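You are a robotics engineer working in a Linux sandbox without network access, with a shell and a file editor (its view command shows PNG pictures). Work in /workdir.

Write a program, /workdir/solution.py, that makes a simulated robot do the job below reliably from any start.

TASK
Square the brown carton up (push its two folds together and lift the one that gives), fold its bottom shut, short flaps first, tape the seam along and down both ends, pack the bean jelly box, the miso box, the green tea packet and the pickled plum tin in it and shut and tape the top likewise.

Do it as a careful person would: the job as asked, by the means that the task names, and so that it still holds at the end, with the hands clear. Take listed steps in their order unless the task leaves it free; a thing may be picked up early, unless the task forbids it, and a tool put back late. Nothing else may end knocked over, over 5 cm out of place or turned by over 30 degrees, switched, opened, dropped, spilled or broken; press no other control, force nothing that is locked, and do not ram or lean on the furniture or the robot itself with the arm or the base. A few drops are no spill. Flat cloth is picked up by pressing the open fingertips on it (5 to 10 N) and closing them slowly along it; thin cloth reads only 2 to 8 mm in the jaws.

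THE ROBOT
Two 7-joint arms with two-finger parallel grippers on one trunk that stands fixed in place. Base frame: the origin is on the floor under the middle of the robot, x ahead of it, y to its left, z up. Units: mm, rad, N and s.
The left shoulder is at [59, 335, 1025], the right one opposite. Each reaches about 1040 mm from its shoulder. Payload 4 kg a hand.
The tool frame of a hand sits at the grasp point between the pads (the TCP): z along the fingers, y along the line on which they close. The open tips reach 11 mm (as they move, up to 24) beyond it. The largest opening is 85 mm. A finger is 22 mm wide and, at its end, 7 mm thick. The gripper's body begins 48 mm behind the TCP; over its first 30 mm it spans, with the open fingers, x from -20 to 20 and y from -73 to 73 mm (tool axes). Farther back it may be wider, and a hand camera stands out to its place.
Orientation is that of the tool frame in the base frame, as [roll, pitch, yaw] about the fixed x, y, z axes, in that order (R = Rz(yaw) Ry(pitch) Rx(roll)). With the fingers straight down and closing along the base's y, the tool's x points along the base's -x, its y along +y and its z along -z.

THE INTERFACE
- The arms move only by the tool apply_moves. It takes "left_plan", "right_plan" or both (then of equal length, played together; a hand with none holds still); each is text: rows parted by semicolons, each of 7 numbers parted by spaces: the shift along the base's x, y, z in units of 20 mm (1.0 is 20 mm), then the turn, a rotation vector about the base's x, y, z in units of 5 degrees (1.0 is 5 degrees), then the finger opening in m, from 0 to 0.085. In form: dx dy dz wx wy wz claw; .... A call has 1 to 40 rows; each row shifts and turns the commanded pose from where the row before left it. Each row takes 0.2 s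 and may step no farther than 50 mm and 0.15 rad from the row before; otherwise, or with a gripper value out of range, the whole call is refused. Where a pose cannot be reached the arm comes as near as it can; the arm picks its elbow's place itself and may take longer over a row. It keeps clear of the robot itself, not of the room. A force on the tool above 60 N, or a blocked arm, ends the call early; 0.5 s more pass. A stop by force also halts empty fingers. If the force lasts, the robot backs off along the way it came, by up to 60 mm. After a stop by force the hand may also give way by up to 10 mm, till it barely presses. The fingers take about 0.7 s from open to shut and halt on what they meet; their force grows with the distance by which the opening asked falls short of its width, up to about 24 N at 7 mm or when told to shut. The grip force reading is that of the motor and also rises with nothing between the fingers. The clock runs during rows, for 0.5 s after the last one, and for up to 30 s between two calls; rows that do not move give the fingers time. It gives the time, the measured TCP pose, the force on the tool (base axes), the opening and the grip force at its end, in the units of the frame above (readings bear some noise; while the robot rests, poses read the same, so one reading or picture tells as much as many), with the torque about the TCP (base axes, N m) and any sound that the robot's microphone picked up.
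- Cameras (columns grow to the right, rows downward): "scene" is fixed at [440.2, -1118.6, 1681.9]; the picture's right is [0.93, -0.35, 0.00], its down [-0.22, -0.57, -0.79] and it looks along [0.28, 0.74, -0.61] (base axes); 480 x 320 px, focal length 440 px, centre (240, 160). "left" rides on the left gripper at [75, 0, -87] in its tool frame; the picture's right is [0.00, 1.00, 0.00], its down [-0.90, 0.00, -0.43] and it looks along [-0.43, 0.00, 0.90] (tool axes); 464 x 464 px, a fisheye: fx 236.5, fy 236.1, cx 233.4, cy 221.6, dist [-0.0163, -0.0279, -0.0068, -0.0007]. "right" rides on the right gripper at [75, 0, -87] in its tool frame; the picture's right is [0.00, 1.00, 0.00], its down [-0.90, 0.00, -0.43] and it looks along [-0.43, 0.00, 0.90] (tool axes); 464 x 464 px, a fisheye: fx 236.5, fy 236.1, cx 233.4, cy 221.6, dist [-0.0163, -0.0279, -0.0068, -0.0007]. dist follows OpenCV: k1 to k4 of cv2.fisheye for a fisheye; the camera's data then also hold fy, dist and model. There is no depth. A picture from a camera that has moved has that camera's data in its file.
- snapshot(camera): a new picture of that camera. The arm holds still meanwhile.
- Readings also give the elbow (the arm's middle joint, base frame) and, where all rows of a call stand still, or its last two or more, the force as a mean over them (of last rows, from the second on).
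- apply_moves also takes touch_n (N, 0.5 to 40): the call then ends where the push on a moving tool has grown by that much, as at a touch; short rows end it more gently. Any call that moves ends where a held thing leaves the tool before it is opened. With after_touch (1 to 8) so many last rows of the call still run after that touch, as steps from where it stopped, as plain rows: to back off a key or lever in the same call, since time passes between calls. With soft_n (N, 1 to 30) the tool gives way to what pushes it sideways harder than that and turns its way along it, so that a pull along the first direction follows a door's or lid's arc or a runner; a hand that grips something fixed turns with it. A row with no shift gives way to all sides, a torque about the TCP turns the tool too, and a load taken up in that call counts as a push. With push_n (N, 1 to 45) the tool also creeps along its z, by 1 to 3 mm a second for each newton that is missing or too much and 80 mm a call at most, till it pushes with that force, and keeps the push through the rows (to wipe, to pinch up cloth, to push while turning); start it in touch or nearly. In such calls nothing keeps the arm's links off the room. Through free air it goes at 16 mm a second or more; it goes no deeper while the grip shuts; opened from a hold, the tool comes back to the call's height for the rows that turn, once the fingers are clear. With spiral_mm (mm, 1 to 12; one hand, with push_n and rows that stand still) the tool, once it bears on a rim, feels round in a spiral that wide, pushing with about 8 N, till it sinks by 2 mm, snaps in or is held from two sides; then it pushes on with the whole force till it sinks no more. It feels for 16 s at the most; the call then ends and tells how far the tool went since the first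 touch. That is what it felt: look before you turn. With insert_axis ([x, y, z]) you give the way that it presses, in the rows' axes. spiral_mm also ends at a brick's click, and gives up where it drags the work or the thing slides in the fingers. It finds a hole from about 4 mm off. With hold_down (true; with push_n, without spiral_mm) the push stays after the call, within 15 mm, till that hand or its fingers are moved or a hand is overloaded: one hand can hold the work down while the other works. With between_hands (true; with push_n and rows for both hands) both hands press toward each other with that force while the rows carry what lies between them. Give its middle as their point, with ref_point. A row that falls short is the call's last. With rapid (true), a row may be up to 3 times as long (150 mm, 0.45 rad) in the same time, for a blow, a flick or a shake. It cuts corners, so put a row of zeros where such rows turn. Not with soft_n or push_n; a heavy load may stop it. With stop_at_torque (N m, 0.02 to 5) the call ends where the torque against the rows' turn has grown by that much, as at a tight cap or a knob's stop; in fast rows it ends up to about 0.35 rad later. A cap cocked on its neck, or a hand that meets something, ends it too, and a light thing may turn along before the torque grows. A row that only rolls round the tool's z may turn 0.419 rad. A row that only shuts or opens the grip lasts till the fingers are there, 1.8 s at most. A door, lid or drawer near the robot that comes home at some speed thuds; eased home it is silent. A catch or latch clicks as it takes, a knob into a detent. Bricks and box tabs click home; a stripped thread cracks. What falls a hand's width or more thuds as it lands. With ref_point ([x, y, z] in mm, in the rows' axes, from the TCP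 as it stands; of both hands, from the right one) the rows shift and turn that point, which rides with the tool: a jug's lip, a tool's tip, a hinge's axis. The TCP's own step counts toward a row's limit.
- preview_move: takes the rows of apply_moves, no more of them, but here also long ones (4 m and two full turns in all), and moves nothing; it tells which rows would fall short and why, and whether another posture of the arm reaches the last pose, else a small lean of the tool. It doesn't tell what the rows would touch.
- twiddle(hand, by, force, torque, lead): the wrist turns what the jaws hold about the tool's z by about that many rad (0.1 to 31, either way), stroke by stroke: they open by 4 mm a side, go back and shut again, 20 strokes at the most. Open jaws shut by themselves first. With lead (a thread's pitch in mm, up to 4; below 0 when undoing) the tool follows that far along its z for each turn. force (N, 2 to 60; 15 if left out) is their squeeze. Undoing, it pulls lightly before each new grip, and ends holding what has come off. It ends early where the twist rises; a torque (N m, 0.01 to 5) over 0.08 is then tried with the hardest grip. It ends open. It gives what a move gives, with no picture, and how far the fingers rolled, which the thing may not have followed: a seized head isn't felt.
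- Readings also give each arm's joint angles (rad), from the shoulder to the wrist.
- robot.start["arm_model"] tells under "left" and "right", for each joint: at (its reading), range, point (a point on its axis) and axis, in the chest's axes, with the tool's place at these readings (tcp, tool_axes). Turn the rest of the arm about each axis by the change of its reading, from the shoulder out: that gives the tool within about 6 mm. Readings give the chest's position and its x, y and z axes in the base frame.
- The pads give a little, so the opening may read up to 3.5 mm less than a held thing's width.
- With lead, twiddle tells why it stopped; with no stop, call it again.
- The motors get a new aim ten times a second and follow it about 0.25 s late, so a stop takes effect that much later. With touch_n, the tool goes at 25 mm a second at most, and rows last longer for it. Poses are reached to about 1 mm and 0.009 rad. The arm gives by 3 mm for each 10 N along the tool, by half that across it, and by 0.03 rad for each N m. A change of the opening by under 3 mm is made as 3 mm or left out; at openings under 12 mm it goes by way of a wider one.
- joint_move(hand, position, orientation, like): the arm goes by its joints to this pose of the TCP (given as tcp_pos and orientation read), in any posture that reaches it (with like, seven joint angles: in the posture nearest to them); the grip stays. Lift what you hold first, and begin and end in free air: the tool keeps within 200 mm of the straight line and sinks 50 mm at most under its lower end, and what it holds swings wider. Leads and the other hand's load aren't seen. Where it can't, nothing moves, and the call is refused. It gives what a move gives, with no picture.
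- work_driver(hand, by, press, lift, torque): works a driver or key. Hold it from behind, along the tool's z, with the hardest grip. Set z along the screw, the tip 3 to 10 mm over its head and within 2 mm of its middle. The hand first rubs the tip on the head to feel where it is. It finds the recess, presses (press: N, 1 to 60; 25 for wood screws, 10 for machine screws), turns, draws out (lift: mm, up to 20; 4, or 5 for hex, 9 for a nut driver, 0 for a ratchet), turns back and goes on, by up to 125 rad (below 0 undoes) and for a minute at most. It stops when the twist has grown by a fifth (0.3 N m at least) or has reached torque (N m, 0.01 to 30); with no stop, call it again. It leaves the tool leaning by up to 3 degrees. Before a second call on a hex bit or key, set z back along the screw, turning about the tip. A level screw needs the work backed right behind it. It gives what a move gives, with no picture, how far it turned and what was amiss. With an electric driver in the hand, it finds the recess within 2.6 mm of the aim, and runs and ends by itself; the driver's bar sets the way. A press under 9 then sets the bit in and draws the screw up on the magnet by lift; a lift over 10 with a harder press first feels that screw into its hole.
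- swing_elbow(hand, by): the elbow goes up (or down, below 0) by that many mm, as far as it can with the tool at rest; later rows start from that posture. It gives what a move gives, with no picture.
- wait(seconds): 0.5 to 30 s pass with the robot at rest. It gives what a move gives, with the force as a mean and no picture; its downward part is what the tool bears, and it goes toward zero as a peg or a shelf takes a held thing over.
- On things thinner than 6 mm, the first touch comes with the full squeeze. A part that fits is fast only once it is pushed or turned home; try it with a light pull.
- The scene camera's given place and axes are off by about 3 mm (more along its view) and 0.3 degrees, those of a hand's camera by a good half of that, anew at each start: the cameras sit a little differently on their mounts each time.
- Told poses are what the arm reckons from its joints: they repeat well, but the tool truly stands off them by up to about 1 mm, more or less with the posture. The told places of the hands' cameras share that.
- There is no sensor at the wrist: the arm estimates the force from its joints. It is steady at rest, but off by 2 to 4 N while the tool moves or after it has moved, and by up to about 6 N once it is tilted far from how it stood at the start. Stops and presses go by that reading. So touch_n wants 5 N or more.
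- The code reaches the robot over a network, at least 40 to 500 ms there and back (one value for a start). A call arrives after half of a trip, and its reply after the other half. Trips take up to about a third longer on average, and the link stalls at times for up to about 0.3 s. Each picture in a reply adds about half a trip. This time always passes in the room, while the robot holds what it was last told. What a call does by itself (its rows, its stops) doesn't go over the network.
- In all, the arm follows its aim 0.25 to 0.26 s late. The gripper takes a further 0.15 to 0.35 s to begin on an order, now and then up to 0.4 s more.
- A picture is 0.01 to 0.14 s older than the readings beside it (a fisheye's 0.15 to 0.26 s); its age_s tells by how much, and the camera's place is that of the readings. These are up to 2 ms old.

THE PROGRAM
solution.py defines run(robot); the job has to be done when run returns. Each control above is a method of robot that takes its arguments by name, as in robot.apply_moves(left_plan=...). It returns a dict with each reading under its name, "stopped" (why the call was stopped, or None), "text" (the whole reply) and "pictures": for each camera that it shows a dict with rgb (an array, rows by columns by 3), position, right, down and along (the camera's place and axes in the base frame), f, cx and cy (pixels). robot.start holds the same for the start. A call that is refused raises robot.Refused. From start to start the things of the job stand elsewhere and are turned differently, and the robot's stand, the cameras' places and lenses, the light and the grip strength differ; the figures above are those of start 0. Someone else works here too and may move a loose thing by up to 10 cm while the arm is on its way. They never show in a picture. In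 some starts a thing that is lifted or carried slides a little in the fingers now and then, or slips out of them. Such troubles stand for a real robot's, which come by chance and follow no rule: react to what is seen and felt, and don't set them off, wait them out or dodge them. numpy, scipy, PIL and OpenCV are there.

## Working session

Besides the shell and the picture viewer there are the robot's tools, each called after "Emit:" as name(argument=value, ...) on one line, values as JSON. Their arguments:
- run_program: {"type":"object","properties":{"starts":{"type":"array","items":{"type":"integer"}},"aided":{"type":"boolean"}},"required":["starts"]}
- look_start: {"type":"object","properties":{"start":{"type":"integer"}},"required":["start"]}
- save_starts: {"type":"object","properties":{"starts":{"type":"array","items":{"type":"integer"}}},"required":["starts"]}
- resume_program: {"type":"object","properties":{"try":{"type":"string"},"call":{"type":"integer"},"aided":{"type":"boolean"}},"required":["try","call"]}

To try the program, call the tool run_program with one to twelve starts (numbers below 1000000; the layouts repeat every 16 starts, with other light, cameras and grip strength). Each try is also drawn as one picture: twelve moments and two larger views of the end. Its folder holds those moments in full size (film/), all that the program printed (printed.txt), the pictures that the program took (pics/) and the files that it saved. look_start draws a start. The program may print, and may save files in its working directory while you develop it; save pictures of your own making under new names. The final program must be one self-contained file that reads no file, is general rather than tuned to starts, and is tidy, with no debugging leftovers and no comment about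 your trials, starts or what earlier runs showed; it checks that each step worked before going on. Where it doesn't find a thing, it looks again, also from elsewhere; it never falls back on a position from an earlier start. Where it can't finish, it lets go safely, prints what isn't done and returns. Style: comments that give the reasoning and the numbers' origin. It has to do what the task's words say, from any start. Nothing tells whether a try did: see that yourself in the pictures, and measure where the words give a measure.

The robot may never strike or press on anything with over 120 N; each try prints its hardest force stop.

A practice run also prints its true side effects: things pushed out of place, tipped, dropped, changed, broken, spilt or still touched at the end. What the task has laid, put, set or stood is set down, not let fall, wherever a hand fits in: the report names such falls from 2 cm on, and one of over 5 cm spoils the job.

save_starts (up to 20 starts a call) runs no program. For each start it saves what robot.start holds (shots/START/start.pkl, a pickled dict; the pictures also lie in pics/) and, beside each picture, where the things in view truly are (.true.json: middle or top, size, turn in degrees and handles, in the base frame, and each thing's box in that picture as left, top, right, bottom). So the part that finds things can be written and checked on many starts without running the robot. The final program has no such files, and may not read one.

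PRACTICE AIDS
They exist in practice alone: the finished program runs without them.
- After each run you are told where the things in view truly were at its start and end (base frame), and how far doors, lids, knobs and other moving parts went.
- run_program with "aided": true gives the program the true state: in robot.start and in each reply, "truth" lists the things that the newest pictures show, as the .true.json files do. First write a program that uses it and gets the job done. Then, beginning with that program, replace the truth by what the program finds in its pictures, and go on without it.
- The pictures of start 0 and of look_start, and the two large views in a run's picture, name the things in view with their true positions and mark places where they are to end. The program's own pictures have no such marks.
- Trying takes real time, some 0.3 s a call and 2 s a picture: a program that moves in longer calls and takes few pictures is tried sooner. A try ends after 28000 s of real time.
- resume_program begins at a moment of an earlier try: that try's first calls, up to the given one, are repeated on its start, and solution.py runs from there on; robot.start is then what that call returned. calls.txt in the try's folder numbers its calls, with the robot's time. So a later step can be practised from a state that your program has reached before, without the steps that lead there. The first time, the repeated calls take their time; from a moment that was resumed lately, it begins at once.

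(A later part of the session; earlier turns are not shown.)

```bash
cd /workdir && cat src/60_vision.py; cat dev/overlay.py dev/brief.sh dev/sub.py
```

```text
# ---------------------------------------------------------------------------------------
# Seeing
# ---------------------------------------------------------------------------------------

# A tint is (log red/green, log green/blue) less that of the grey mat, which takes out shade and colour cast.
# For each colour, as measured in pictures: its tint's direction, how far that may be off, and its least size.
COLOURS = {"card": (60, 24, 0.16), "orange": (54, 18, 0.3), "red": (-1, 18, 0.28), "purple": (-38, 16, 0.2),
           "green": (136, 36, 0.08), "deep green": (133, 18, 0.3)}
GREY, WOOD = np.array([0.08, 0.12]), np.array([0.21, 0.26])     # the mat itself, to within 0.17; the table's tint


class View:
    """A picture, its camera, and how far along each pixel's ray the robot is in the way."""

    def __init__(self, picture, robot_balls=(), grey=GREY):
        self.rgb = np.asarray(picture["rgb"])[..., :3].astype(np.float32)
        self.place = np.array(picture["position"], float)
        self.axes = np.column_stack([picture[k] for k in ("right", "down", "along")]).astype(float)
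        self.focal = np.array([picture["f"], picture.get("fy", picture["f"])])
        self.middle = np.array([picture["cx"], picture["cy"]]) - 0.5    # counted from the first pixel's middle
        self.dist = np.array(picture["dist"]) if picture.get("model") == "fisheye" else None

        # The cameras squeeze what is nearly white together; the second term draws it apart again.
        smooth = cv2.GaussianBlur(self.rgb, (0, 0), 0.9)
        logs = np.log(smooth + 6) - 0.15 * np.log(1.04 - smooth / 255)
        self.raw_tint = logs[..., :2] - logs[..., 1:]
        self.against(grey)
        # Shadows have edges too, so brightness counts for less than tint.
        features = np.dstack([self.raw_tint, logs.mean(2) / 3])
        self.slopes = np.gradient(features, axis=1), np.gradient(features, axis=0)

        self.free = np.full(self.rgb.shape[:2], 1e4, np.float32)
        for *centre, radius in sorted(robot_balls, key=lambda ball: -norm(ball[:3] - self.place)):
            away, radius = norm(centre - self.place), max(radius + 4, 8)
            if (centre - self.place) @ self.axes[:, 2] > radius + 15:
                pixel = self.project(np.array(centre))[0]
                cv2.circle(self.free, pixel.astype(int), int(1.1 * self.focal[0] * np.arcsin(radius / away)), away - radius, -1)

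    def against(self, grey):
        """Works out how much each pixel is like each colour, given the mat's own tint."""
        self.tint = (self.raw_tint - grey).astype(np.float32)
        size, hue = norm(self.tint), bearing(self.tint)
        self.like = {name: np.clip((width - np.abs(hue - middle)) / 8 + 0.5, 0, 1) * np.clip(1.5 * size / least - 1, 0, 1)
                     for name, (middle, width, least) in COLOURS.items()}
        return self

    def grey(self, points):
        """The camera's colour cast, from points all over the table: the mat's is the common tint that goes with the wood's."""
        pixels, seen = self.shows(points)
        tints = self.sample(self.raw_tint, pixels[seen])
        common = lambda offset, within: (cdist(tints + offset, tints) < within).sum(1)
        return tints[(common(0, 0.025) * (common(WOOD, 0.06) + 5) * (norm(tints - GREY) < 0.2)).argmax()]

    def project(self, points):
        """The pixels of points, and which of them lie in the picture."""
        local = (points - self.place) @ self.axes
        if self.dist is None:
            plane, ahead = local[..., :2] / np.maximum(local[..., 2:], 1), local[..., 2] > 1
        else:
            off = norm(local[..., :2]) + 1e-9
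            angle = np.arctan2(off, local[..., 2])
            bent = angle * (1 + np.polyval(np.append(self.dist[::-1], 0), angle ** 2))
            plane, ahead = local[..., :2] * col(bent / off), angle < 1.06    # beyond, the lens's rim is dark
        pixels = self.middle + self.focal * plane
        return pixels, ahead & (pixels > 1).all(-1) & (pixels < np.array(self.rgb.shape[1::-1]) - 2).all(-1)

    def shows(self, points):
        """The same, but leaving out the points that the robot hides."""
        pixels, seen = self.project(points)
        return pixels, seen & (norm(points - self.place) < self.sample(self.free, pixels, cv2.INTER_NEAREST))

    @staticmethod
    def sample(image, pixels, how=cv2.INTER_LINEAR):
        flat = pixels.reshape(-1, 2).astype(np.float32)
        padded = np.resize(flat, (len(flat) // 1000 + 1, 1000, 2))      # remap takes no very long rows
        values = cv2.remap(image, padded, None, how, borderMode=cv2.BORDER_REPLICATE)
        return values.reshape(-1, *image.shape[2:])[:len(flat)].reshape(*pixels.shape[:-1], *image.shape[2:])

    def likeness(self, pixels, colours):
        """How much the pixels have their colours, which are given along the last axis."""
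        like = np.zeros(pixels.shape[:-1])
        for name in set(colours) & set(COLOURS):
            like[..., colours == name] = self.sample(self.like[name], pixels[..., colours == name, :])
        return like

    def cast(self, points, solids):
        """For the rays through points: how far they go till they meet a block, which that is, and its face's normal."""
        axes = solids[:, 3:12].reshape(-1, 3, 3).astype(np.float32)
        start = apply(flip(axes), self.place - solids[:, :3]).T[:, :, None].astype(np.float32)
        way = axes.transpose(2, 0, 1) @ unit(points - self.place).T.astype(np.float32) + 1e-9
        half = np.copysign(solids[:, 12:].T[:, :, None].astype(np.float32), way)
        enter = (-half - start) / way
        reach = np.where((enter.max(0) < ((half - start) / way).min(0)) & (enter.max(0) > 0), enter.max(0), 1e4)
        first, each = reach.argmin(0), np.arange(len(points))
        return reach[first, each], first, axes[first, :, enter[:, first, each].argmax(0)]


def on_blocks(solids, which, local):
    """Points that are given in their blocks' own frames."""
    return solids[which, :3] + apply(solids[which, 3:12].reshape(-1, 3, 3), local)


def block_edges(solids, step):
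    """Points along all edges that aren't very short: their block, their place in its frame, and the edge's direction there."""
    found = []
    for k, half in enumerate(solids[:, 12:]):
        for axis in np.flatnonzero(half > 2.5):
            count = int(np.ceil(2 * half[axis] / step))
            found += [(k, *np.roll((t, a, b), axis) * half, *np.eye(3)[axis])
                      for t in (2 * np.arange(count) + 1) / count - 1 for a in (-1, 1) for b in (-1, 1)]
    found = np.array(found)
    return found[:, 0].astype(int), found[:, 1:4], found[:, 4:]


class Fit:
    """Lays a model over the edges in some views.

    model(numbers) gives its blocks, and colours one colour for each block. The numbers are
    sought within about spread of those at the start; others are blocks that may hide it.
    """

    OFFSETS = np.arange(-20, 20.1, 0.5)     # mm to either side of an edge of the model

    def __init__(self, views, model, colours, start, spread, others, random):
        self.views, self.model, self.colours, self.others = views, model, np.append(colours, "none"), others
        self.numbers, spread = np.array(start, float), np.array(spread, float)
        solids = model(self.numbers)
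        self.edges = block_edges(solids, np.clip(np.ptp(corners(solids), axis=(0, 1)).max() / 22, 5, 14))
        for share, blurs in ((1, (5, 3.5, 2.5, 2)), (0.25, (2, 1.5, 1.5))):
            slopes, marks = self.marks(spread)
            self.support = self.worth = self.grasp = 0.0
            if len(marks) < 10:
                return
            best, each = np.zeros((1, len(spread))), np.arange(len(marks))
            for k, blur in enumerate(blurs):
                near = np.minimum(marks @ np.exp(-(self.OFFSETS[:, None] - self.OFFSETS) ** 2 / (2 * blur ** 2)), 1)
                steps = best[random.integers(len(best), size=500)]
                steps[20:] += random.normal(0, share * 0.5 ** k, (480, len(spread)))
                found = near[each, np.clip(np.rint(steps @ slopes * 2).astype(int) + 40, 0, 80)]
                # What the views don't tell stays as it was.
                order = np.argsort(dot(*[steps + (self.numbers - start) / spread] * 2) - found.sum(1))[:12]
                best, found = steps[order], found[order[0]]
            self.numbers = self.numbers + best[:4].mean(0) * spread
        self.support, self.worth = found.mean(), (found - 0.25).sum()
        # How many edge points hold it in the way in which it is least sure; a round thing's turn doesn't count.
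        levers = np.array([slope / np.abs(slope).max() for slope in slopes[:3] if np.abs(slope).max() > 1.2])
        self.grasp = np.linalg.eigvalsh(levers * found @ levers.T)[0]

    def convincing(self, support=0.44):
        """Right fits have 0.44 to 0.9 of their edges borne out; wrong ones that line up with some of them, about 0.35."""
        return self.support > support and self.worth > 12 and self.grasp > 2.5

    def marks(self, spread):
        """For each edge point in view: how each number shifts it, and how well the picture's edges beside it would suit."""
        which, local, direction = self.edges
        solids = self.model(self.numbers)
        points = on_blocks(solids, which, local)
        ways = on_blocks(solids, which, local + direction) - points
        shifts = np.array([on_blocks(self.model(self.numbers + step / 20), which, local) - points for step in np.diag(spread)]) * 20
        everything, slopes, marks = np.vstack([solids, self.others]), [np.zeros((len(spread), 0))], [np.zeros((0, 81))]
        for view in self.views:
            sideways, away = np.cross(ways, unit(points - view.place)), norm(points - view.place)
            use = np.flatnonzero(view.shows(points)[1] & (norm(sideways) > 0.4) & (away > 60) & (away < 800))
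            use = use[view.cast(points[use], everything)[0] > away[use] - 2.5]
            # An edge shows where the rays on its two sides meet different colours, slopes or depths.
            sideways = unit(sideways[use])
            (far, one, face), (other_far, two, other_face) = (view.cast(points[use] + sideways * s, everything) for s in (-1.7, 1.7))
            colours = [self.colours[np.where(f < 1e4, np.minimum(k, len(solids)), -1)] for f, k in ((far, one), (other_far, two))]
            real = (colours[0] != colours[1]) | (colours[0] != "none") & ((np.abs(dot(face, other_face)) < 0.8) | (np.abs(far - other_far) > 25))
            use, sideways = use[real], sideways[real]
            if not len(use):
                continue
            pixels, seen = view.shows(points[use] + self.OFFSETS[:, None, None] * sideways)
            normal = unit(pixels[41] - pixels[39])
            steep = norm(sum(view.sample(slope, pixels) * normal[:, k:k + 1] for k, slope in enumerate(view.slopes)))
            mark = steep ** 2 / (steep ** 2 + 0.015 ** 2) * seen * (steep > np.roll(steep, 1, 0)) * (steep >= np.roll(steep, -1, 0))
            for side, own, beside in ((-1, colours[0][real], colours[1][real]), (1, colours[1][real], colours[0][real])):
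                like = view.likeness(pixels + normal * side * 2.5, np.where(own == "none", beside, own))
                mark *= np.where(own == "none", 1 - 0.5 * like, 0.25 + 0.75 * like)
            slopes.append(dot(shifts[:, use], sideways))
            marks.append(mark.T)
        return np.hstack(slopes), np.vstack(marks)


def likely_places(views, solids, colours, centre, reach, swing, random, count):
    """Distinct shifts (up to reach) and turns about centre (up to swing) that fill the blocks' outline, and no more, with their colours."""
    areas, size = solids[:, 12] * solids[:, 13], norm(level(corners(solids) - centre)).mean() / 2
    which = random.choice(len(solids), 200, p=areas / areas.sum())
    points = on_blocks(solids, which, (solids[which, 12:] + size / 2) * random.uniform(-1, 1, (200, 3)))
    hits = [view.cast(points, solids)[:2] for view in views]
    expected = [(np.where(far < 1e4, 1, -1), np.array(colours)[np.where(far < 1e4, first, which)]) for far, first in hits]

    def rate(moves, some=200):
        placed = centre + level(moves)[:, None] + (points[:some] - centre) @ flip(turn(Z, moves[:, 2]))
        return sum((seen * (view.likeness(pixels, colour[:some]) - 0.5)) @ sign[:some]
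                   for view, (sign, colour) in zip(views, expected) for pixels, seen in [view.shows(placed)])

    moves = random.uniform(-1, 1, (4000, 3)) * (reach, reach, swing)
    rates, chosen = rate(moves, 70), []
    for _ in range(count):
        best = moves[rates.argmax()]
        rates[norm((moves - best) * (1, 1, np.radians(size))) < 0.7 * size] = -np.inf
        for step in size / np.array([4, 6, 10, 16]):
            near = best + np.vstack([0 * Z, random.normal(0, step, (40, 3)) * (1, 1, np.degrees(1 / size))])
            best = near[rate(near).argmax()]
        chosen.append(best)
    return chosen


def find(views, guesses, others, reach, swing, random):
    """The thing that suits the pictures best, and its fit: one of the guesses, shifted up to reach and turned up to swing."""
    def fit(guess, numbers):
        found = Fit(views, lambda n: guess.moved(n).looks(), guess.colours, numbers, (8, 8, 5, 3), others, random)
        return guess.moved(found.numbers), found

    tried = []
    for guess in guesses:
        moves = likely_places(views, guess.looks(), guess.colours, guess.centre, reach, swing, random, 6)
        tried += [fit(guess, (*move, 0)) for move in [0 * Z] + moves]
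    # A second fit starts with the right edges in sight, and is no longer drawn toward a poor start.
    expected, *rivals = (fit(thing, np.zeros(4)) for thing, _ in tried[:1] + sorted(tried[1:], key=lambda t: -t[1].worth)[:3])
    rival = max(rivals, key=lambda t: t[1].worth)
    return expected if expected[1].worth > 0.87 * rival[1].worth else rival


def find_room(views):
    """The table's front edge and its end at the side wall.

    The wood is a warmer colour than floor and wall, so in a view from above the two lines are
    those, square to each other, across which the warmth rises the most.
    """
    step, best = 5, (0, None)
    grid = vec(*np.meshgrid(np.arange(-300, 1500, step), np.arange(-1200, 1200, step), indexing="ij"), TABLE)
    rise, count = 0, 0
    for view in views:
        pixels, seen = view.project(grid)
        colour = cv2.GaussianBlur(view.sample(view.rgb, pixels), (0, 0), 1) + 8
        seen = cv2.erode(seen.astype(np.uint8), np.ones((7, 7)))
        warmth = np.clip(np.log(colour[..., 0] / colour[..., 2]), 0.2, 0.65)
        rise, count = rise + np.stack(np.gradient(warmth), -1) * col(seen), count + seen
    rise = (rise / col(np.maximum(count, 1))).astype(np.float32)
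    depth, left = np.meshgrid(np.arange(300, 1250, step), np.arange(-800, 900, step), indexing="ij")
    for yaw in np.arange(-60, 60.1, 1.0):
        deep, leftward = heading(yaw)[:2], heading(yaw + 90)[:2]
< truncated lines 247-260 >
....txt','w') if not globals().get('MOCK') else None
def log(*a):
    s=' '.join(str(x) for x in a)
    if _log: _log.write(s+'\n'); _log.flush()
    else: LOG.append(s)
A=lambda *a:np.array(a,float)
_call=Bot.call
def call(self,control,**kw):
    q0=np.round(self.joints(kw['hand']),2).tolist() if 'hand' in kw else 0
    try: _call(self,control,**kw)
    except Slipped: self.n+=1; log('   SLIPPED at call',self.n,control,self.last['stopped'],{h:(self.place(h),self.gap(h)) for h in HANDS}); raise
    except Exception as e: log('   REFUSED',control,str(e)[:60],kw.get('hand'),q0,np.round(kw.get('like',0),2).tolist()); raise
    self.n=getattr(self,'n',0)+1
    known=('clock','left_','right_','chest','left joints','right joints','stops so far')
    ex=' | '.join(l.split('; the commanded')[0] for l in self.last['text'].split('\n') if l and not l.startswith(known))
    if control=='joint_move':
        e=np.abs(self.joints(kw['hand'])-kw['like']).max()
        if e>.35 or self.last['stopped']: log('   jm',kw['hand'],'off by %.2f'%e,q0,np.round(kw['like'],2).tolist(),np.round(self.joints(kw['hand']),2).tolist(),ex[:150])
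    elif control=='apply_moves': self.ex=getattr(self,'ex','')+ex
Bot.call=call
_go=Bot.go
def go(self,ways,*a,**kw):
    self.ex=''
    try: return _go(self,ways,*a,**kw)
    finally:
        if VERBOSE and (getattr(self,'tag','') not in('','near','leave') or self.ex or max(norm(self.place(h)-ways[h][-1].place) for h in ways)>3): log('  %3d %5.0f %-9s'%(self.n,self.last['clock'],getattr(self,'tag','')[:9]),' '.join('%s e%s F%s g%.0f%s'%(h[0].upper(),np.round(self.place(h)-ways[h][-1].place).astype(int),np.round(self.force(h)).astype(int),self.gap(h),self.qd.get(h,'')) for h in ways),self.ex[:130])
        self.tag=''; self.qd={}
Bot.go=go; Bot.qd={}
_play=Bot.play
def play(self,plan,*st,**kw):
    st=[s_ for s_ in st if s_ in plan.stages]
    if len(st)>1 and set(st[:-1])&set(FILM):
        for s_ in st: r=play(self,plan,s_,**kw)
        return r
    self.tag='+'.join(st); r=_play(self,plan,*st,**kw)
    k=max(i for i,s in enumerate(plan.stages) if s in st)
    for h in [kw['only']] if kw.get('only') else plan.ways:
        d=np.abs(self.joints(h)-plan.joints[h][k]).max()
        if d>.25: log('      joints of',h,'off plan by %.2f'%d,np.round(self.joints(h),2).tolist(),np.round(plan.joints[h][k],2).tolist())
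    if set(st)&set(FILM): self.job.film(st)
    return r
Bot.play=play
def explain(p,bot):
    out=[]; name=lambda k:next(s for s in p.stages[k:] if s)+str(k)
    if not p.best:
        for h,way in p.ways.items():
            arm=bot.arms[h]; sc=np.minimum(1,np.min([arm.stretch(q.place+q.press,q.tool) for q in way],0)); t=[h,'reach',int((sc>.05).sum())]
            for k in range(len(way)):
                al=np.flatnonzero(sc>.05)
                if not len(al): break
                c,r,w=p.placed(arm,h,k,al); v=(distance(c,p.solids[k])-r)/w; sc[al]=np.minimum(sc[al],v.min(1)); n=int((sc>.05).sum())
                if n<.6*len(al):
                    i=v.min(1).argmax(); j=v[i].argmin(); t+=[name(k),n,'b%s s%d'%(arm.hand(way[k].gap)[j,:3].astype(int),np.argmin([distance(c[i,j][None],x[None])[0] for x in p.solids[k]]))]
            out.append(' '.join(map(str,t)))
        return ' ; '.join(out)
    B={}
    for h,way in p.ways.items():
        arm=bot.arms[h]; i=p.best[h]; B[h]=[]
        for k,q in enumerate(way):
            c,sz=arm.body(p.joints[h][k][None],q.gap); c=c[0]; B[h].append((c,sz)); v=(distance(c,p.solids[k])-sz[:,0])/sz[:,1]; j=v.argmin()
            bn=lambda j:'link%d'%j if j<len(LINKS) else str(arm.hand(q.gap)[j-len(LINKS),:3].astype(int))
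            out+=[(v[j],'%s %s %s s%d'%(h[0],name(k),bn(j),np.argmin([distance(c[j][None],x[None])[0] for x in p.solids[k]]))),(arm.stretch((q.place+q.press)[i],q.tool[i]),h[0]+' reach '+name(k)),(arm.ease(p.joints[h][k][None],h in p.through)[0],h[0]+' ease '+name(k)+str(np.round(p.joints[h][k],1)))]
            still=([bot.balls(OTHER[h])]+[b for f,b in p.other.items() if f<=k])[-1]
            if len(p.ways)==1 and still is not None:
                v=(distance_to_balls(c,still)-8-sz[:,0])/sz[:,1]; out.append((v.min(),'%s still %s %s'%(h[0],name(k),bn(v.argmin()))))
    if len(B)==2:
        for k,((c,s_),(d,t)) in enumerate(zip(B['left'],B['right'])):
            v=(cdist(c,d)-s_[:,:1]-t[:,0]-8)/np.maximum(s_[:,1:],t[:,1]); i,j=np.unravel_index(v.argmin(),v.shape); out.append((v.min(),'apart %s %s-%s'%(name(k),'link%d'%i if i<8 else bot.arms['left'].hand(p.ways['left'][k].gap)[i-8,:3].astype(int),'link%d'%j if j<8 else bot.arms['right'].hand(p.ways['right'][k].gap)[j-8,:3].astype(int))))
    seen=set(); r=[]
    for v,t in sorted(out):
        key=t[:5] if t.split()[1] in('reach','ease','still') or t.startswith('apart') else t[0]
        if key not in seen and len(r)<3 and v<1: seen.add(key); r.append('%.2f %s'%(v,t))
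    return ' ; '.join(r)
_choose=Plan.choose
def choose(self,bot):
    _choose(self,bot); t='%.2f'%self.score if self.best else 'reach'
    if self.parent or self.count>1000: bot.tried[-1]+='>'+t; bot.plans[-1]=max(self,bot.plans[-1],key=lambda p:p.merit)
    else: bot.tried.append(t); bot.plans.append(self)
    return self
Plan.choose=choose
_best=best_plan
def best_plan(bot,what,plans,*a):
    bot.tried=[]; bot.plans=[]; t=time.time()
    try: p=_best(bot,what,plans,*a)
    except Trouble:
        log(' PLAN FAIL',what,bot.tried)
        for q in bot.plans[:6]: log('      why:',explain(q,bot))
        raise
    d=lambda h:(lambda z:'%s az%d ln%d'%(h[0],bearing(-z),np.degrees(np.arccos(-z[2]))))(p.ways[h][len(p.stages)//2].tool[p.best[h]][:,2])
    if what!='stand back' or p.score<.7: log(' plan',what,'=%.2f'%p.score,' '.join(bot.tried),'%.0fs'%(time.time()-t),[d(h) for h in p.ways])
    if p.score<.7: log('      why:',explain(p,bot))
    bot.plan=p; return p
def record(self,cam):
    b=self.bot; b.cur={t['name']:t for t in b.last.get('truth',[])}
    if b.n!=b.Tn+1: b.T={}
    b.Tn=b.n; b.T.update(b.cur)
    pickle.dump(dict(n=b.n,cam=cam,step=self.stepname,pic={k:v for k,v in b.last['pictures'][cam].items() if k!='rgb'},jpg=cv2.imencode('.png',b.last['pictures'][cam]['rgb'])[1],truth=b.cur,
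        q={h:b.joints(h) for h in HANDS},gap={h:b.gap(h) for h in HANDS},state=state(self)),open('shot%03d.pkl'%b.n,'wb')); return b.cur
def snap(self,cam): self.bot.call('snapshot',camera=cam); return record(self,cam)
_view=Scene.view
def view(self,hand): v=_view(self,hand); record(self,hand); return v
Scene.view=view
def flaps_text(T):
    return ' '.join('%s=%g'%(''.join(w[:2] for w in n.split()[2:]),t['now']) for n,t in T.items() if 'now' in t and (n.endswith('left wall') or 'flap' in n and abs(t['now'])>.9))
def film(self,st):
    T=snap(self,'scene'); c=truth_carton(T); o=''
    if c is not None:
        c=renamed(c,self.carton); d=(c.centre-self.carton.centre)@self.carton.axes; o='off %s %s'%(np.round(d).astype(int),np.round(np.degrees(rotvec(self.carton.axes.T@c.axes))).astype(int))
    log('      ##',flaps_text(T),o)
Job.film=film
def truth_carton(T,old=None):
    from scipy.optimize import least_squares
    P={n[13:]:t for n,t in T.items() if n.startswith('brown carton ') and 'pivot' in t}; names=('front','left','back','right')
    if len(P)<3 or not any('wall' in n for n in P) or not any('flap' in n for n in P): return None
    w=next(n for n in P if 'wall' in n); skew=P[w]['now']; skew=180-skew if w=='back wall' else skew
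    flaps=np.array([[P.get('%s %s flap'%(n,m),{}).get('now',np.nan) for n in names] for m in('bottom','top')],float)
    def res(x):
        c=Carton(x[:3],Rotation.from_rotvec(x[3:]).as_matrix(),skew); r=[]
        for n,t in P.items():
            i=names.index(n.split()[0]); mid,out,_,_=c.wall(i)
            if 'wall' in n: r+=[mid+out*CARD/2-t['centre'],(-c.axes[:,2]-t['axis'])*100]
            else:
                e=int('top' in n); r+=[c.flap(i,e)[0]+out*CARD/2-t['pivot'],(np.cross(out,c.axes[:,2])*(2*e-1)-t['axis'])*100]
        return np.concatenate(r)
    up=-unit(A(*P[w]['axis'])); o=np.cross(up,[.3,.5,.81])
    f=min((least_squares(res,np.r_[P[w]['centre'],rotvec(frame(up,turn(up,a)@o))],max_nfev=15) for a in(0,120,240)),key=lambda f:f.cost)
    if np.abs(f.fun).max()>4: log('   truth fit residual',np.abs(f.fun).max())
    return Carton(f.x[:3],Rotation.from_rotvec(f.x[3:]).as_matrix(),skew,flaps)
def renamed(c,old):
    """the same carton in the naming nearest to old"""
    best=None
    for sa,su in itertools.product((1,-1),repeat=2):
        al,up=c.axes[:,0]*sa,c.axes[:,2]*su; ax=np.column_stack([al,np.cross(up,al),up]); f=c.flaps[::su]
        f=f[:,[0 if sa*su>0 else 2,1 if sa>0 else 3,2 if sa*su>0 else 0,3 if sa>0 else 1]]
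        o=Carton(c.centre,ax,c.skew if su>0 else 180-c.skew,f); s=np.trace(ax.T@old.axes)
        if best is None or s>best[0]: best=s,o
    o=best[1]; o.flaps=np.where(np.isnan(o.flaps),old.flaps,o.flaps); return o
def change(a,b): return norm(a.centre-b.centre),np.degrees(norm(rotvec(a.axes@b.axes.T)))
def true_thing(name,t):
    c=A(*t['centre'])
    return Thing(GUN if 'gun' in name else TRAY if 'tray' in name else name,c,turn(Z,t['yaw'])@turn(Y,t['tilt']))
def vs_truth(self,t):
    T=self.bot.T; I=lambda v:np.round(v).astype(int)
    if t.name=='carton':
        c=truth_carton(T)
        if c is None: return '(no truth)',0
        c=renamed(c,t); e=t.centre-c.centre; a=np.degrees(norm(rotvec(t.axes@c.axes.T))); df=np.abs(np.clip(c.flaps,-5,90)-np.clip(t.flaps,-5,90)).max()
        return 'err %s %.0fdeg skew %.1f/%.1f'%(I(e),a,t.skew,c.skew)+(' flaps %s/%s'%(I(t.flaps).tolist(),I(c.flaps).tolist()) if df>5 else ''),max(norm(e)/4.5,a/2,abs(t.skew-c.skew)/2,df/8)
    x=T.get({GUN:'red tape gun',TRAY:'green tray'}.get(t.name,t.name))
    if not x: return '(no truth)',0
    e=t.centre-x['centre']; a=wrap(bearing(t.axes[:,0])-x['yaw'],360 if t.name==GUN else .01 if t.name==TIN else 180)
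    return 'err %s %.0fdeg tilt %g'%(I(e),a,x['tilt']),max(norm(e)/4.5,abs(a)/3)
_find=find
def find(*a):
    t,f=_find(*a); JOB[0].bot.fit='%.2f/%.0f/%.1f'%(f.support,f.worth,f.grasp)
    if not f.convincing(): log('      unconvincing',t.name,'call',JOB[0].bot.n,JOB[0].bot.fit,vs_truth(JOB[0],t)[0])
    return t,f
JOB=[]
def watch(name,which):
    f=getattr(Scene,name)
    def g(self,*a,**k):
        old=which(self,*a); r=f(self,*a,**k); t=which(self,*a); txt,bad=vs_truth(self,t); d=change(t,old)
        if bad>1 or d[0]>6 or d[1]>3 or name=='see_flaps': log('   %s%s %s call %d moved %.0fmm %.0fdeg %s %s'%('!!'*int(bad>2),name,t.name,self.bot.n,*d,txt,self.bot.fit))
        return r
    setattr(Scene,name,g)
def held_gun(self,*a):
    b=self.bot; ax=b.tool('right')@self.grip[1].T; return Thing(GUN,b.place('right')-ax@self.grip[0],ax)
_grip=Scene.see_grip
def see_grip(self):
    r=_grip(self); t=self.bot.T.get('red tape gun'); g=self.grip
    log('   grip call %d place %s slant %.0f stayed %s centre err %s'%(self.bot.n,g[0],np.degrees(np.arctan2(-g[1][2,2],g[1][0,2])),r,t and np.round((held_gun(self).centre-t['centre'])@held_gun(self).axes))); return r
_survey=Scene.survey
def survey(self):
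    _survey(self); r=self.room; log('room',r.corner,r.yaw,self.greys)
    for t in [self.carton,*self.things.values()]:
        txt,bad=vs_truth(self,t)
        if bad>1: log('   survey',t.name,txt)
if not MOCK:
    watch('see_carton',lambda s,*a:s.carton); watch('see_flaps',lambda s,*a:s.carton); watch('see_thing',lambda s,n,*a:s.things[n]); Scene.see_grip=see_grip; Scene.survey=survey
def state(job):
    def plain(o):
        if isinstance(o,(Carton,Thing,Room,Pose)): return ('@',type(o).__name__,plain(o.__dict__))
        if isinstance(o,dict): return {k:plain(v) for k,v in o.items()}
        return o
    return plain({**{k:v for k,v in job.__dict__.items() if k!='bot'},'_told':job.bot.told,'_carry':job.bot.carrying,'_n':job.bot.n})
def restore(job,s):
    def back(o):
        if isinstance(o,tuple) and len(o)==3 and isinstance(o[0],str) and o[0]=='@':
            x=object.__new__(globals()[o[1]]); x.__dict__.update(back(o[2])); return x
        if isinstance(o,dict): return {k:back(v) for k,v in o.items()}
        return o
    s=back(s); b=job.bot; b.told,b.carrying,b.n=s.pop('_told'),s.pop('_carry'),s.pop('_n'); job.__dict__.update(s); job.hold_gun(s.get('grip'))
_init,_steps,_run=Job.__init__,Job.steps,run
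def init(job,robot):
    first=0
    if RESUME: first,s,start=pickle.loads(base64.b64decode(RESUME)); robot.start.update(start)
    _init(job,robot); b=job.bot; b.n=0; b.job=job; b.T={}; b.Tn=-1; b.fit=''; b.first=first; JOB[:]=[job]; job.stepname=''
    if RESUME: restore(job,s)
def save(job,k,name=None):
    if not MOCK: pickle.dump((k,state(job),{x:job.bot.robot.start[x] for x in('arm_model','chest position','chest axes')}),open('state%02d.pkl'%(name or k),'wb'))
AFTER={}
def steps(job):
    def wrapped(k,name,step):
        def f():
            b=job.bot; again=job.stepname==name and getattr(b,'k',-1)==k; b.k=k
            if not again: save(job,k)
            log('== %d %s  call %d  t=%.0f%s'%(k,name,b.n,b.last['clock'],' AGAIN'*again)); job.stepname=name
            try: step()
            except Exception as e:
                log('FAILED',k,name,'call',b.n,repr(e)[:200],'' if isinstance(e,Trouble) else traceback.format_exc()[-700:]); b.fails=getattr(b,'fails',0)+1; save(job,k,50+b.fails)
                if MOCK: raise RuntimeError
                raise
            if k==1: log('   spot',job.spot,job.seam)
            if k in AFTER and not MOCK: AFTER[k](job)
        return name,f
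    return [wrapped(k,*s) for k,s in enumerate(_steps(job))][job.bot.first:LAST+1]
Job.__init__,Job.steps=init,steps
print=lambda *a:log('PRINT',*a)
def run(robot):
    try: _run(robot)
    except Exception:
        if not MOCK: log('CRASH',traceback.format_exc()[-500:])
        return
    job=JOB[0]; b=job.bot; save(job,min(LAST,98)+1); log('== END call %d t=%.0f'%(b.n,b.last['clock']),{w:b.heard.count(w) for w in('rip','snap','thud')})

_route=find_route
def find_route(arm,start,goal,*a):
    r=_route(arm,start,goal,*a)
    if r is None: log('   no route',np.round(start,2).tolist(),np.round(goal,2).tolist())
    return r
#!/bin/bash
n=$(ls /workdir/runs | tail -1 | cut -c1-3); n=${1:-$n}
for d in /workdir/runs/${n}_*; do echo "#### $d"; grep -E "FAILED|!!|SLIPPED|CRASH|PLAN FAIL|jm |passed its|blocked|Not done|== END|make way =|joints of|thud'*[,h ]|thud$|^     +!" $d/log.txt | cut -c1-${2:-210}; done
def sub(f,a,b,n=1):
    f=f if '/' in f else __import__('glob').glob('/workdir/src/%s*'%f)[0]
    s=open(f).read(); assert s.count(a)>=1,(f,a[:80]); open(f,'w').write(s.replace(a,b) if n==0 else s.replace(a,b,n))
def span(f,a,z,b):
    """replace from the start of a up to (not including) z"""
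    f=f if '/' in f else __import__('glob').glob('/workdir/src/%s*'%f)[0]
    s=open(f).read(); i=s.index(a); j=s.index(z,i+1) if z else len(s); open(f,'w').write(s[:i]+b+s[j:])
```

```bash
cd /workdir && cat tmp/x_tab.py; cat tmp/x_look.py; sed -n 244,260p src/60_vision.py; ls runs | tail -8; sed -n 1,12p dev/overlay.py | cut -c1-200; cat dev/mock.py | head -80
```

```text
def report(self,tag):
    b=self.bot; c=self.carton; far=c.axes[:,0]; top=c.centre+Z*(HIGH/2+CARD)
    def roller(place,tool):
        ax=tool@self.grip[1].T; p=place-ax@self.grip[0]+ax@ROLLER-top; return A(p@far+LONG/2+CARD,p[2],np.degrees(np.arctan2(ax[:,0]@far,-ax[2,0])))
    t=roller(b.told['right'].place,b.told['right'].tool); m=roller(b.place('right'),b.tool('right')); e=b.place('right')-b.told['right'].place; f=b.force('right')
    log('   ',tag,'told',t,'meas',m,'e',A(e@far,e[2]),'F',A(f@far,f[2]),'eL %.1f g%.0f'%((b.place('left')-b.told['left'].place)@far,b.gap('right')),b.ex[:40])
def tape(self):
    global VERBOSE
    bot,solids=self.bot,self.around()
    for _ in range(4):
        plan=best_plan(bot,'tape the seam',[(plan_tape,self.carton,self.grip,self.holding,solids)]); bot.begin(plan,solids)
        if self.see_grip(): break
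    VERBOSE=False; film(self,'x')
    bot.play(plan,'stick',step=6,angle=.05); report(self,'stick')
    bot.play(plan,'on',step=6,angle=.05); report(self,'on'); bot.play(plan,'make way',step=12); bot.play(plan,'brace',step=6)
    bot.play(plan,'along',step=7,angle=.05); report(self,'along'); film(self,'x')
    far=self.carton.axes[:,0]; way=plan.poses('off')['right']
    for p in way[:4]: bot.go({'right':[p]},step=7); report(self,'edge')
    p=way[3]; ramp=not self.packed
    for k in range(1,10):
        bot.go({'right':[p-Z*4*k+far*1.5*(k-2)*ramp]},step=7); report(self,'down')
    film(self,'x'); sh={'right':far*8*ramp-Z*2}
    for p in between((bot.told['right'].place,bot.told['right'].tool),(plan.poses('cut')['right'][0].place,plan.poses('cut')['right'][0].tool),1,1)[1:]:
        for t in (.2,.4,.6,.8,1,1.2,1.4):
            n=bot.heard.count('snap'); q=p(t); bot.go({'right':[Pose(q[0]+sh['right']*min(t,1),q[1],0)]},step=4,angle=.03); report(self,'cut')
            if bot.heard.count('snap')>n: break
    VERBOSE=True
    bot.play(plan,'leave',step=10); bot.play(plan,'let go'); self.busy=set(); film(self,'x')
Job.tape=tape

def look_end(self,hand='left',sign=-1):
    b=self.bot; c=self.carton; far=c.axes[:,0]*sign; S=self.around(); az=bearing(far)
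    b.begin(best_plan(b,'look',[(plan_look,b,hand,c.centre+far*110+Z*15,S,0,(200,300),(az-55,az+55),(35,75))]),S); snap(self,hand); log('   end picture',b.n)
def tape_looks(self):
    try: look_end(self)
    except NoWay: pass
    snap(self,'scene'); log('      ##',flaps_text(self.bot.cur))
AFTER[8]=AFTER[18]=tape_looks

def look_end(self,hand='left',sign=-1):
    b=self.bot; c=self.carton; far=c.axes[:,0]*sign; S=self.around(); az=bearing(far)
    b.begin(best_plan(b,'look',[(plan_look,b,hand,c.centre+far*110+Z*15,S,0,(200,300),(az-55,az+55),(35,75))]),S); snap(self,hand); log('   end picture',b.n)
def tape_looks(self):
    try: look_end(self)
    except NoWay: pass
    snap(self,'scene'); log('      ##',flaps_text(self.bot.cur))
AFTER[8]=AFTER[18]=tape_looks
    depth, left = np.meshgrid(np.arange(300, 1250, step), np.arange(-800, 900, step), indexing="ij")
    for yaw in np.arange(-60, 60.1, 1.0):
        deep, leftward = heading(yaw)[:2], heading(yaw + 90)[:2]
        cells = (col(depth) * deep + col(left) * leftward - grid[0, 0, :2]) / step
        turned = cv2.remap(rise, cells[..., ::-1].astype(np.float32), None, cv2.INTER_LINEAR)
        front = np.clip(turned @ deep, -0.03, 0.03)[:80].sum(1)
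        row = front.argmax()
        wall = np.clip(-turned @ leftward, -0.03, 0.03)[row:row + 150, 200:].sum(0)
        if front[row] + wall.max() > best[0]:
            best = front[row] + wall.max(), Room(heading(yaw) * depth[row, 0] + heading(yaw + 90) * left[0, 200 + wall.argmax()], yaw)
    return best[1]
055_start102
055_start110
056_start101
057_start102
058_start112
058_start122
058_start125
058_start131


# ================= DEV OVERLAY =================
import pickle, time, json, base64, traceback
np.set_printoptions(precision=1, suppress=True, linewidth=220)
_log=open('log.txt','w') if not globals().get('MOCK') else None
def log(*a):
    s=' '.join(str(x) for x in a)
    if _log: _log.write(s+'\n'); _log.flush()
    else: LOG.append(s)
A=lambda *a:np.array(a,float)
_call=Bot.call
import sys,json,pickle,glob,re,time,os; sys.path.insert(0,'/workdir/dev'); os.environ['OMP_NUM_THREADS']=os.environ['OPENBLAS_NUM_THREADS']='1'
import numpy as np, build
from scipy.spatial.transform import Rotation as Rot
def make(i,last=99,noise=0,seed=0):
    G={}; exec(compile(build.dev(last,verbose=False,mock=True),'sol','exec'),G); st=pickle.load(open(f'/workdir/shots/{i}/start.pkl','rb')); rng=np.random.default_rng(seed)
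    class R:
        class Refused(Exception): pass
        def __init__(s):
            s.start=st; s.arm={h:G['Arm'](st,h) for h in G['HANDS']}; s.q={h:np.array(st[h+'_joint angles']) for h in s.arm}; s.g={h:85 for h in s.arm}; s.t=0
            s.cmd={h:(np.array(st[h+'_tcp_pos']),Rot.from_euler('xyz',st[h+'_orientation']).as_matrix()) for h in s.arm}
        def out(s):
            o=dict(text='',stopped=None,clock=s.t)
            for h in s.arm: o.update({h+'_tcp_pos':s.cmd[h][0],h+'_orientation':Rot.from_matrix(s.cmd[h][1]).as_euler('xyz'),h+'_finger_gap':s.g[h],h+'_force':[0,0,0],h+'_joint angles':s.q[h],h+'_finger_force':0})
            return o
        def apply_moves(s,**k):
            for h in s.arm:
                if h+'_plan' in k:
                    rows=np.array([[float(x) for x in r.split()] for r in k[h+'_plan'].split(';')])
                    for r in rows:
                        s.cmd[h]=(s.cmd[h][0]+r[:3]*20,Rot.from_rotvec(np.radians(r[3:6]*5)).as_matrix()@s.cmd[h][1]); s.g[h]=max(r[6]*1000,20*(h in G['JOB'][0].bot.carrying))
                        s.q[h]=s.arm[h].track(s.q[h][None],*s.cmd[h],2)[0][0]
            s.t+=len(rows)*.2+.8; return s.out()
        def wait(s,seconds): s.t+=seconds; return s.out()
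        def joint_move(s,hand,position,orientation,like):
            s.q[hand]=np.array(like); s.cmd[hand]=(np.array(position),Rot.from_euler('xyz',orientation).as_matrix()); s.t+=3.3; return s.out()
    J=G['Job']; L=json.load(open(f'/workdir/dev/layouts/{i}.json')); T=L['T']
    def survey(s):
        s.room=G['Room'](np.array(L['room'][0]),L['room'][1]); tt=G['true_thing']
        s.things={t.name:t for t in [tt(n,T[n]) for n in ('red tape gun','green tray',*G['GOODS'])]}
        s.carton=G['truth_carton'](T,None); s.carton.flaps=np.nan_to_num(s.carton.flaps)
    J.survey=survey
    if os.environ.get('STAND'):
        def stand(s): s.carton=G['Carton'](s.spot,G['turn'](G['Z'],s.seam),90).resting()
        J.square=stand; qt=J.quarter_turn; J.quarter_turn=lambda s,i,e=None:qt(s,i,e) if i else None
    for n in dir(J):
        if n.startswith('see_'): setattr(J,n,lambda s,*a,**k:90 if 0 else True)
        if n.startswith('check_'): setattr(J,n,lambda s,*a,**k:True)
    J.see_flaps=lambda s,w:s.carton.flaps[1,w].min()
    return G,R()
def one(a):
    i,last=a; G,r=make(i,last); t=time.time(); G['run'](r); open(f'/workdir/tmp/mock{i}.txt','w').write('\n'.join(G['LOG'])+'\n'); L=G['LOG']
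    sc=[];k=None
    for l in L:
        if l.startswith('=='): k=l.split()[1]
        if l.startswith(' plan'):
            v=float(re.search(r'=(\d\.\d\d)',l).group(1))
            if v<.65: sc.append('%s:%s=%.2f'%(k,l.split()[1],v))
    f=max([n for n,l in enumerate(L) if 'PLAN FAIL' in l],default=None); sc+=['SLID']*sum('plan slide' in l for l in L)
    return '%2d %s %s | %s (%.0fs)'%(i,next((l.strip() for l in L if 'spot' in l),''),' '.join(sc),L[-1][:700],time.time()-t)+(''.join('\n     '+l[:250] for l in L[f:-1]) if f and 'no way' in L[-1] or "get at" in L[-1] else '')
if __name__=='__main__':
    from multiprocessing import Pool
    ids=[int(x) for x in sys.argv[1].split(',')] if sys.argv[1]!='all' else range(16); last=int(sys.argv[2]) if len(sys.argv)>2 else 99
    for s in Pool(2).imap(one,[(i,last) for i in ids]): print(s,flush=True)
```

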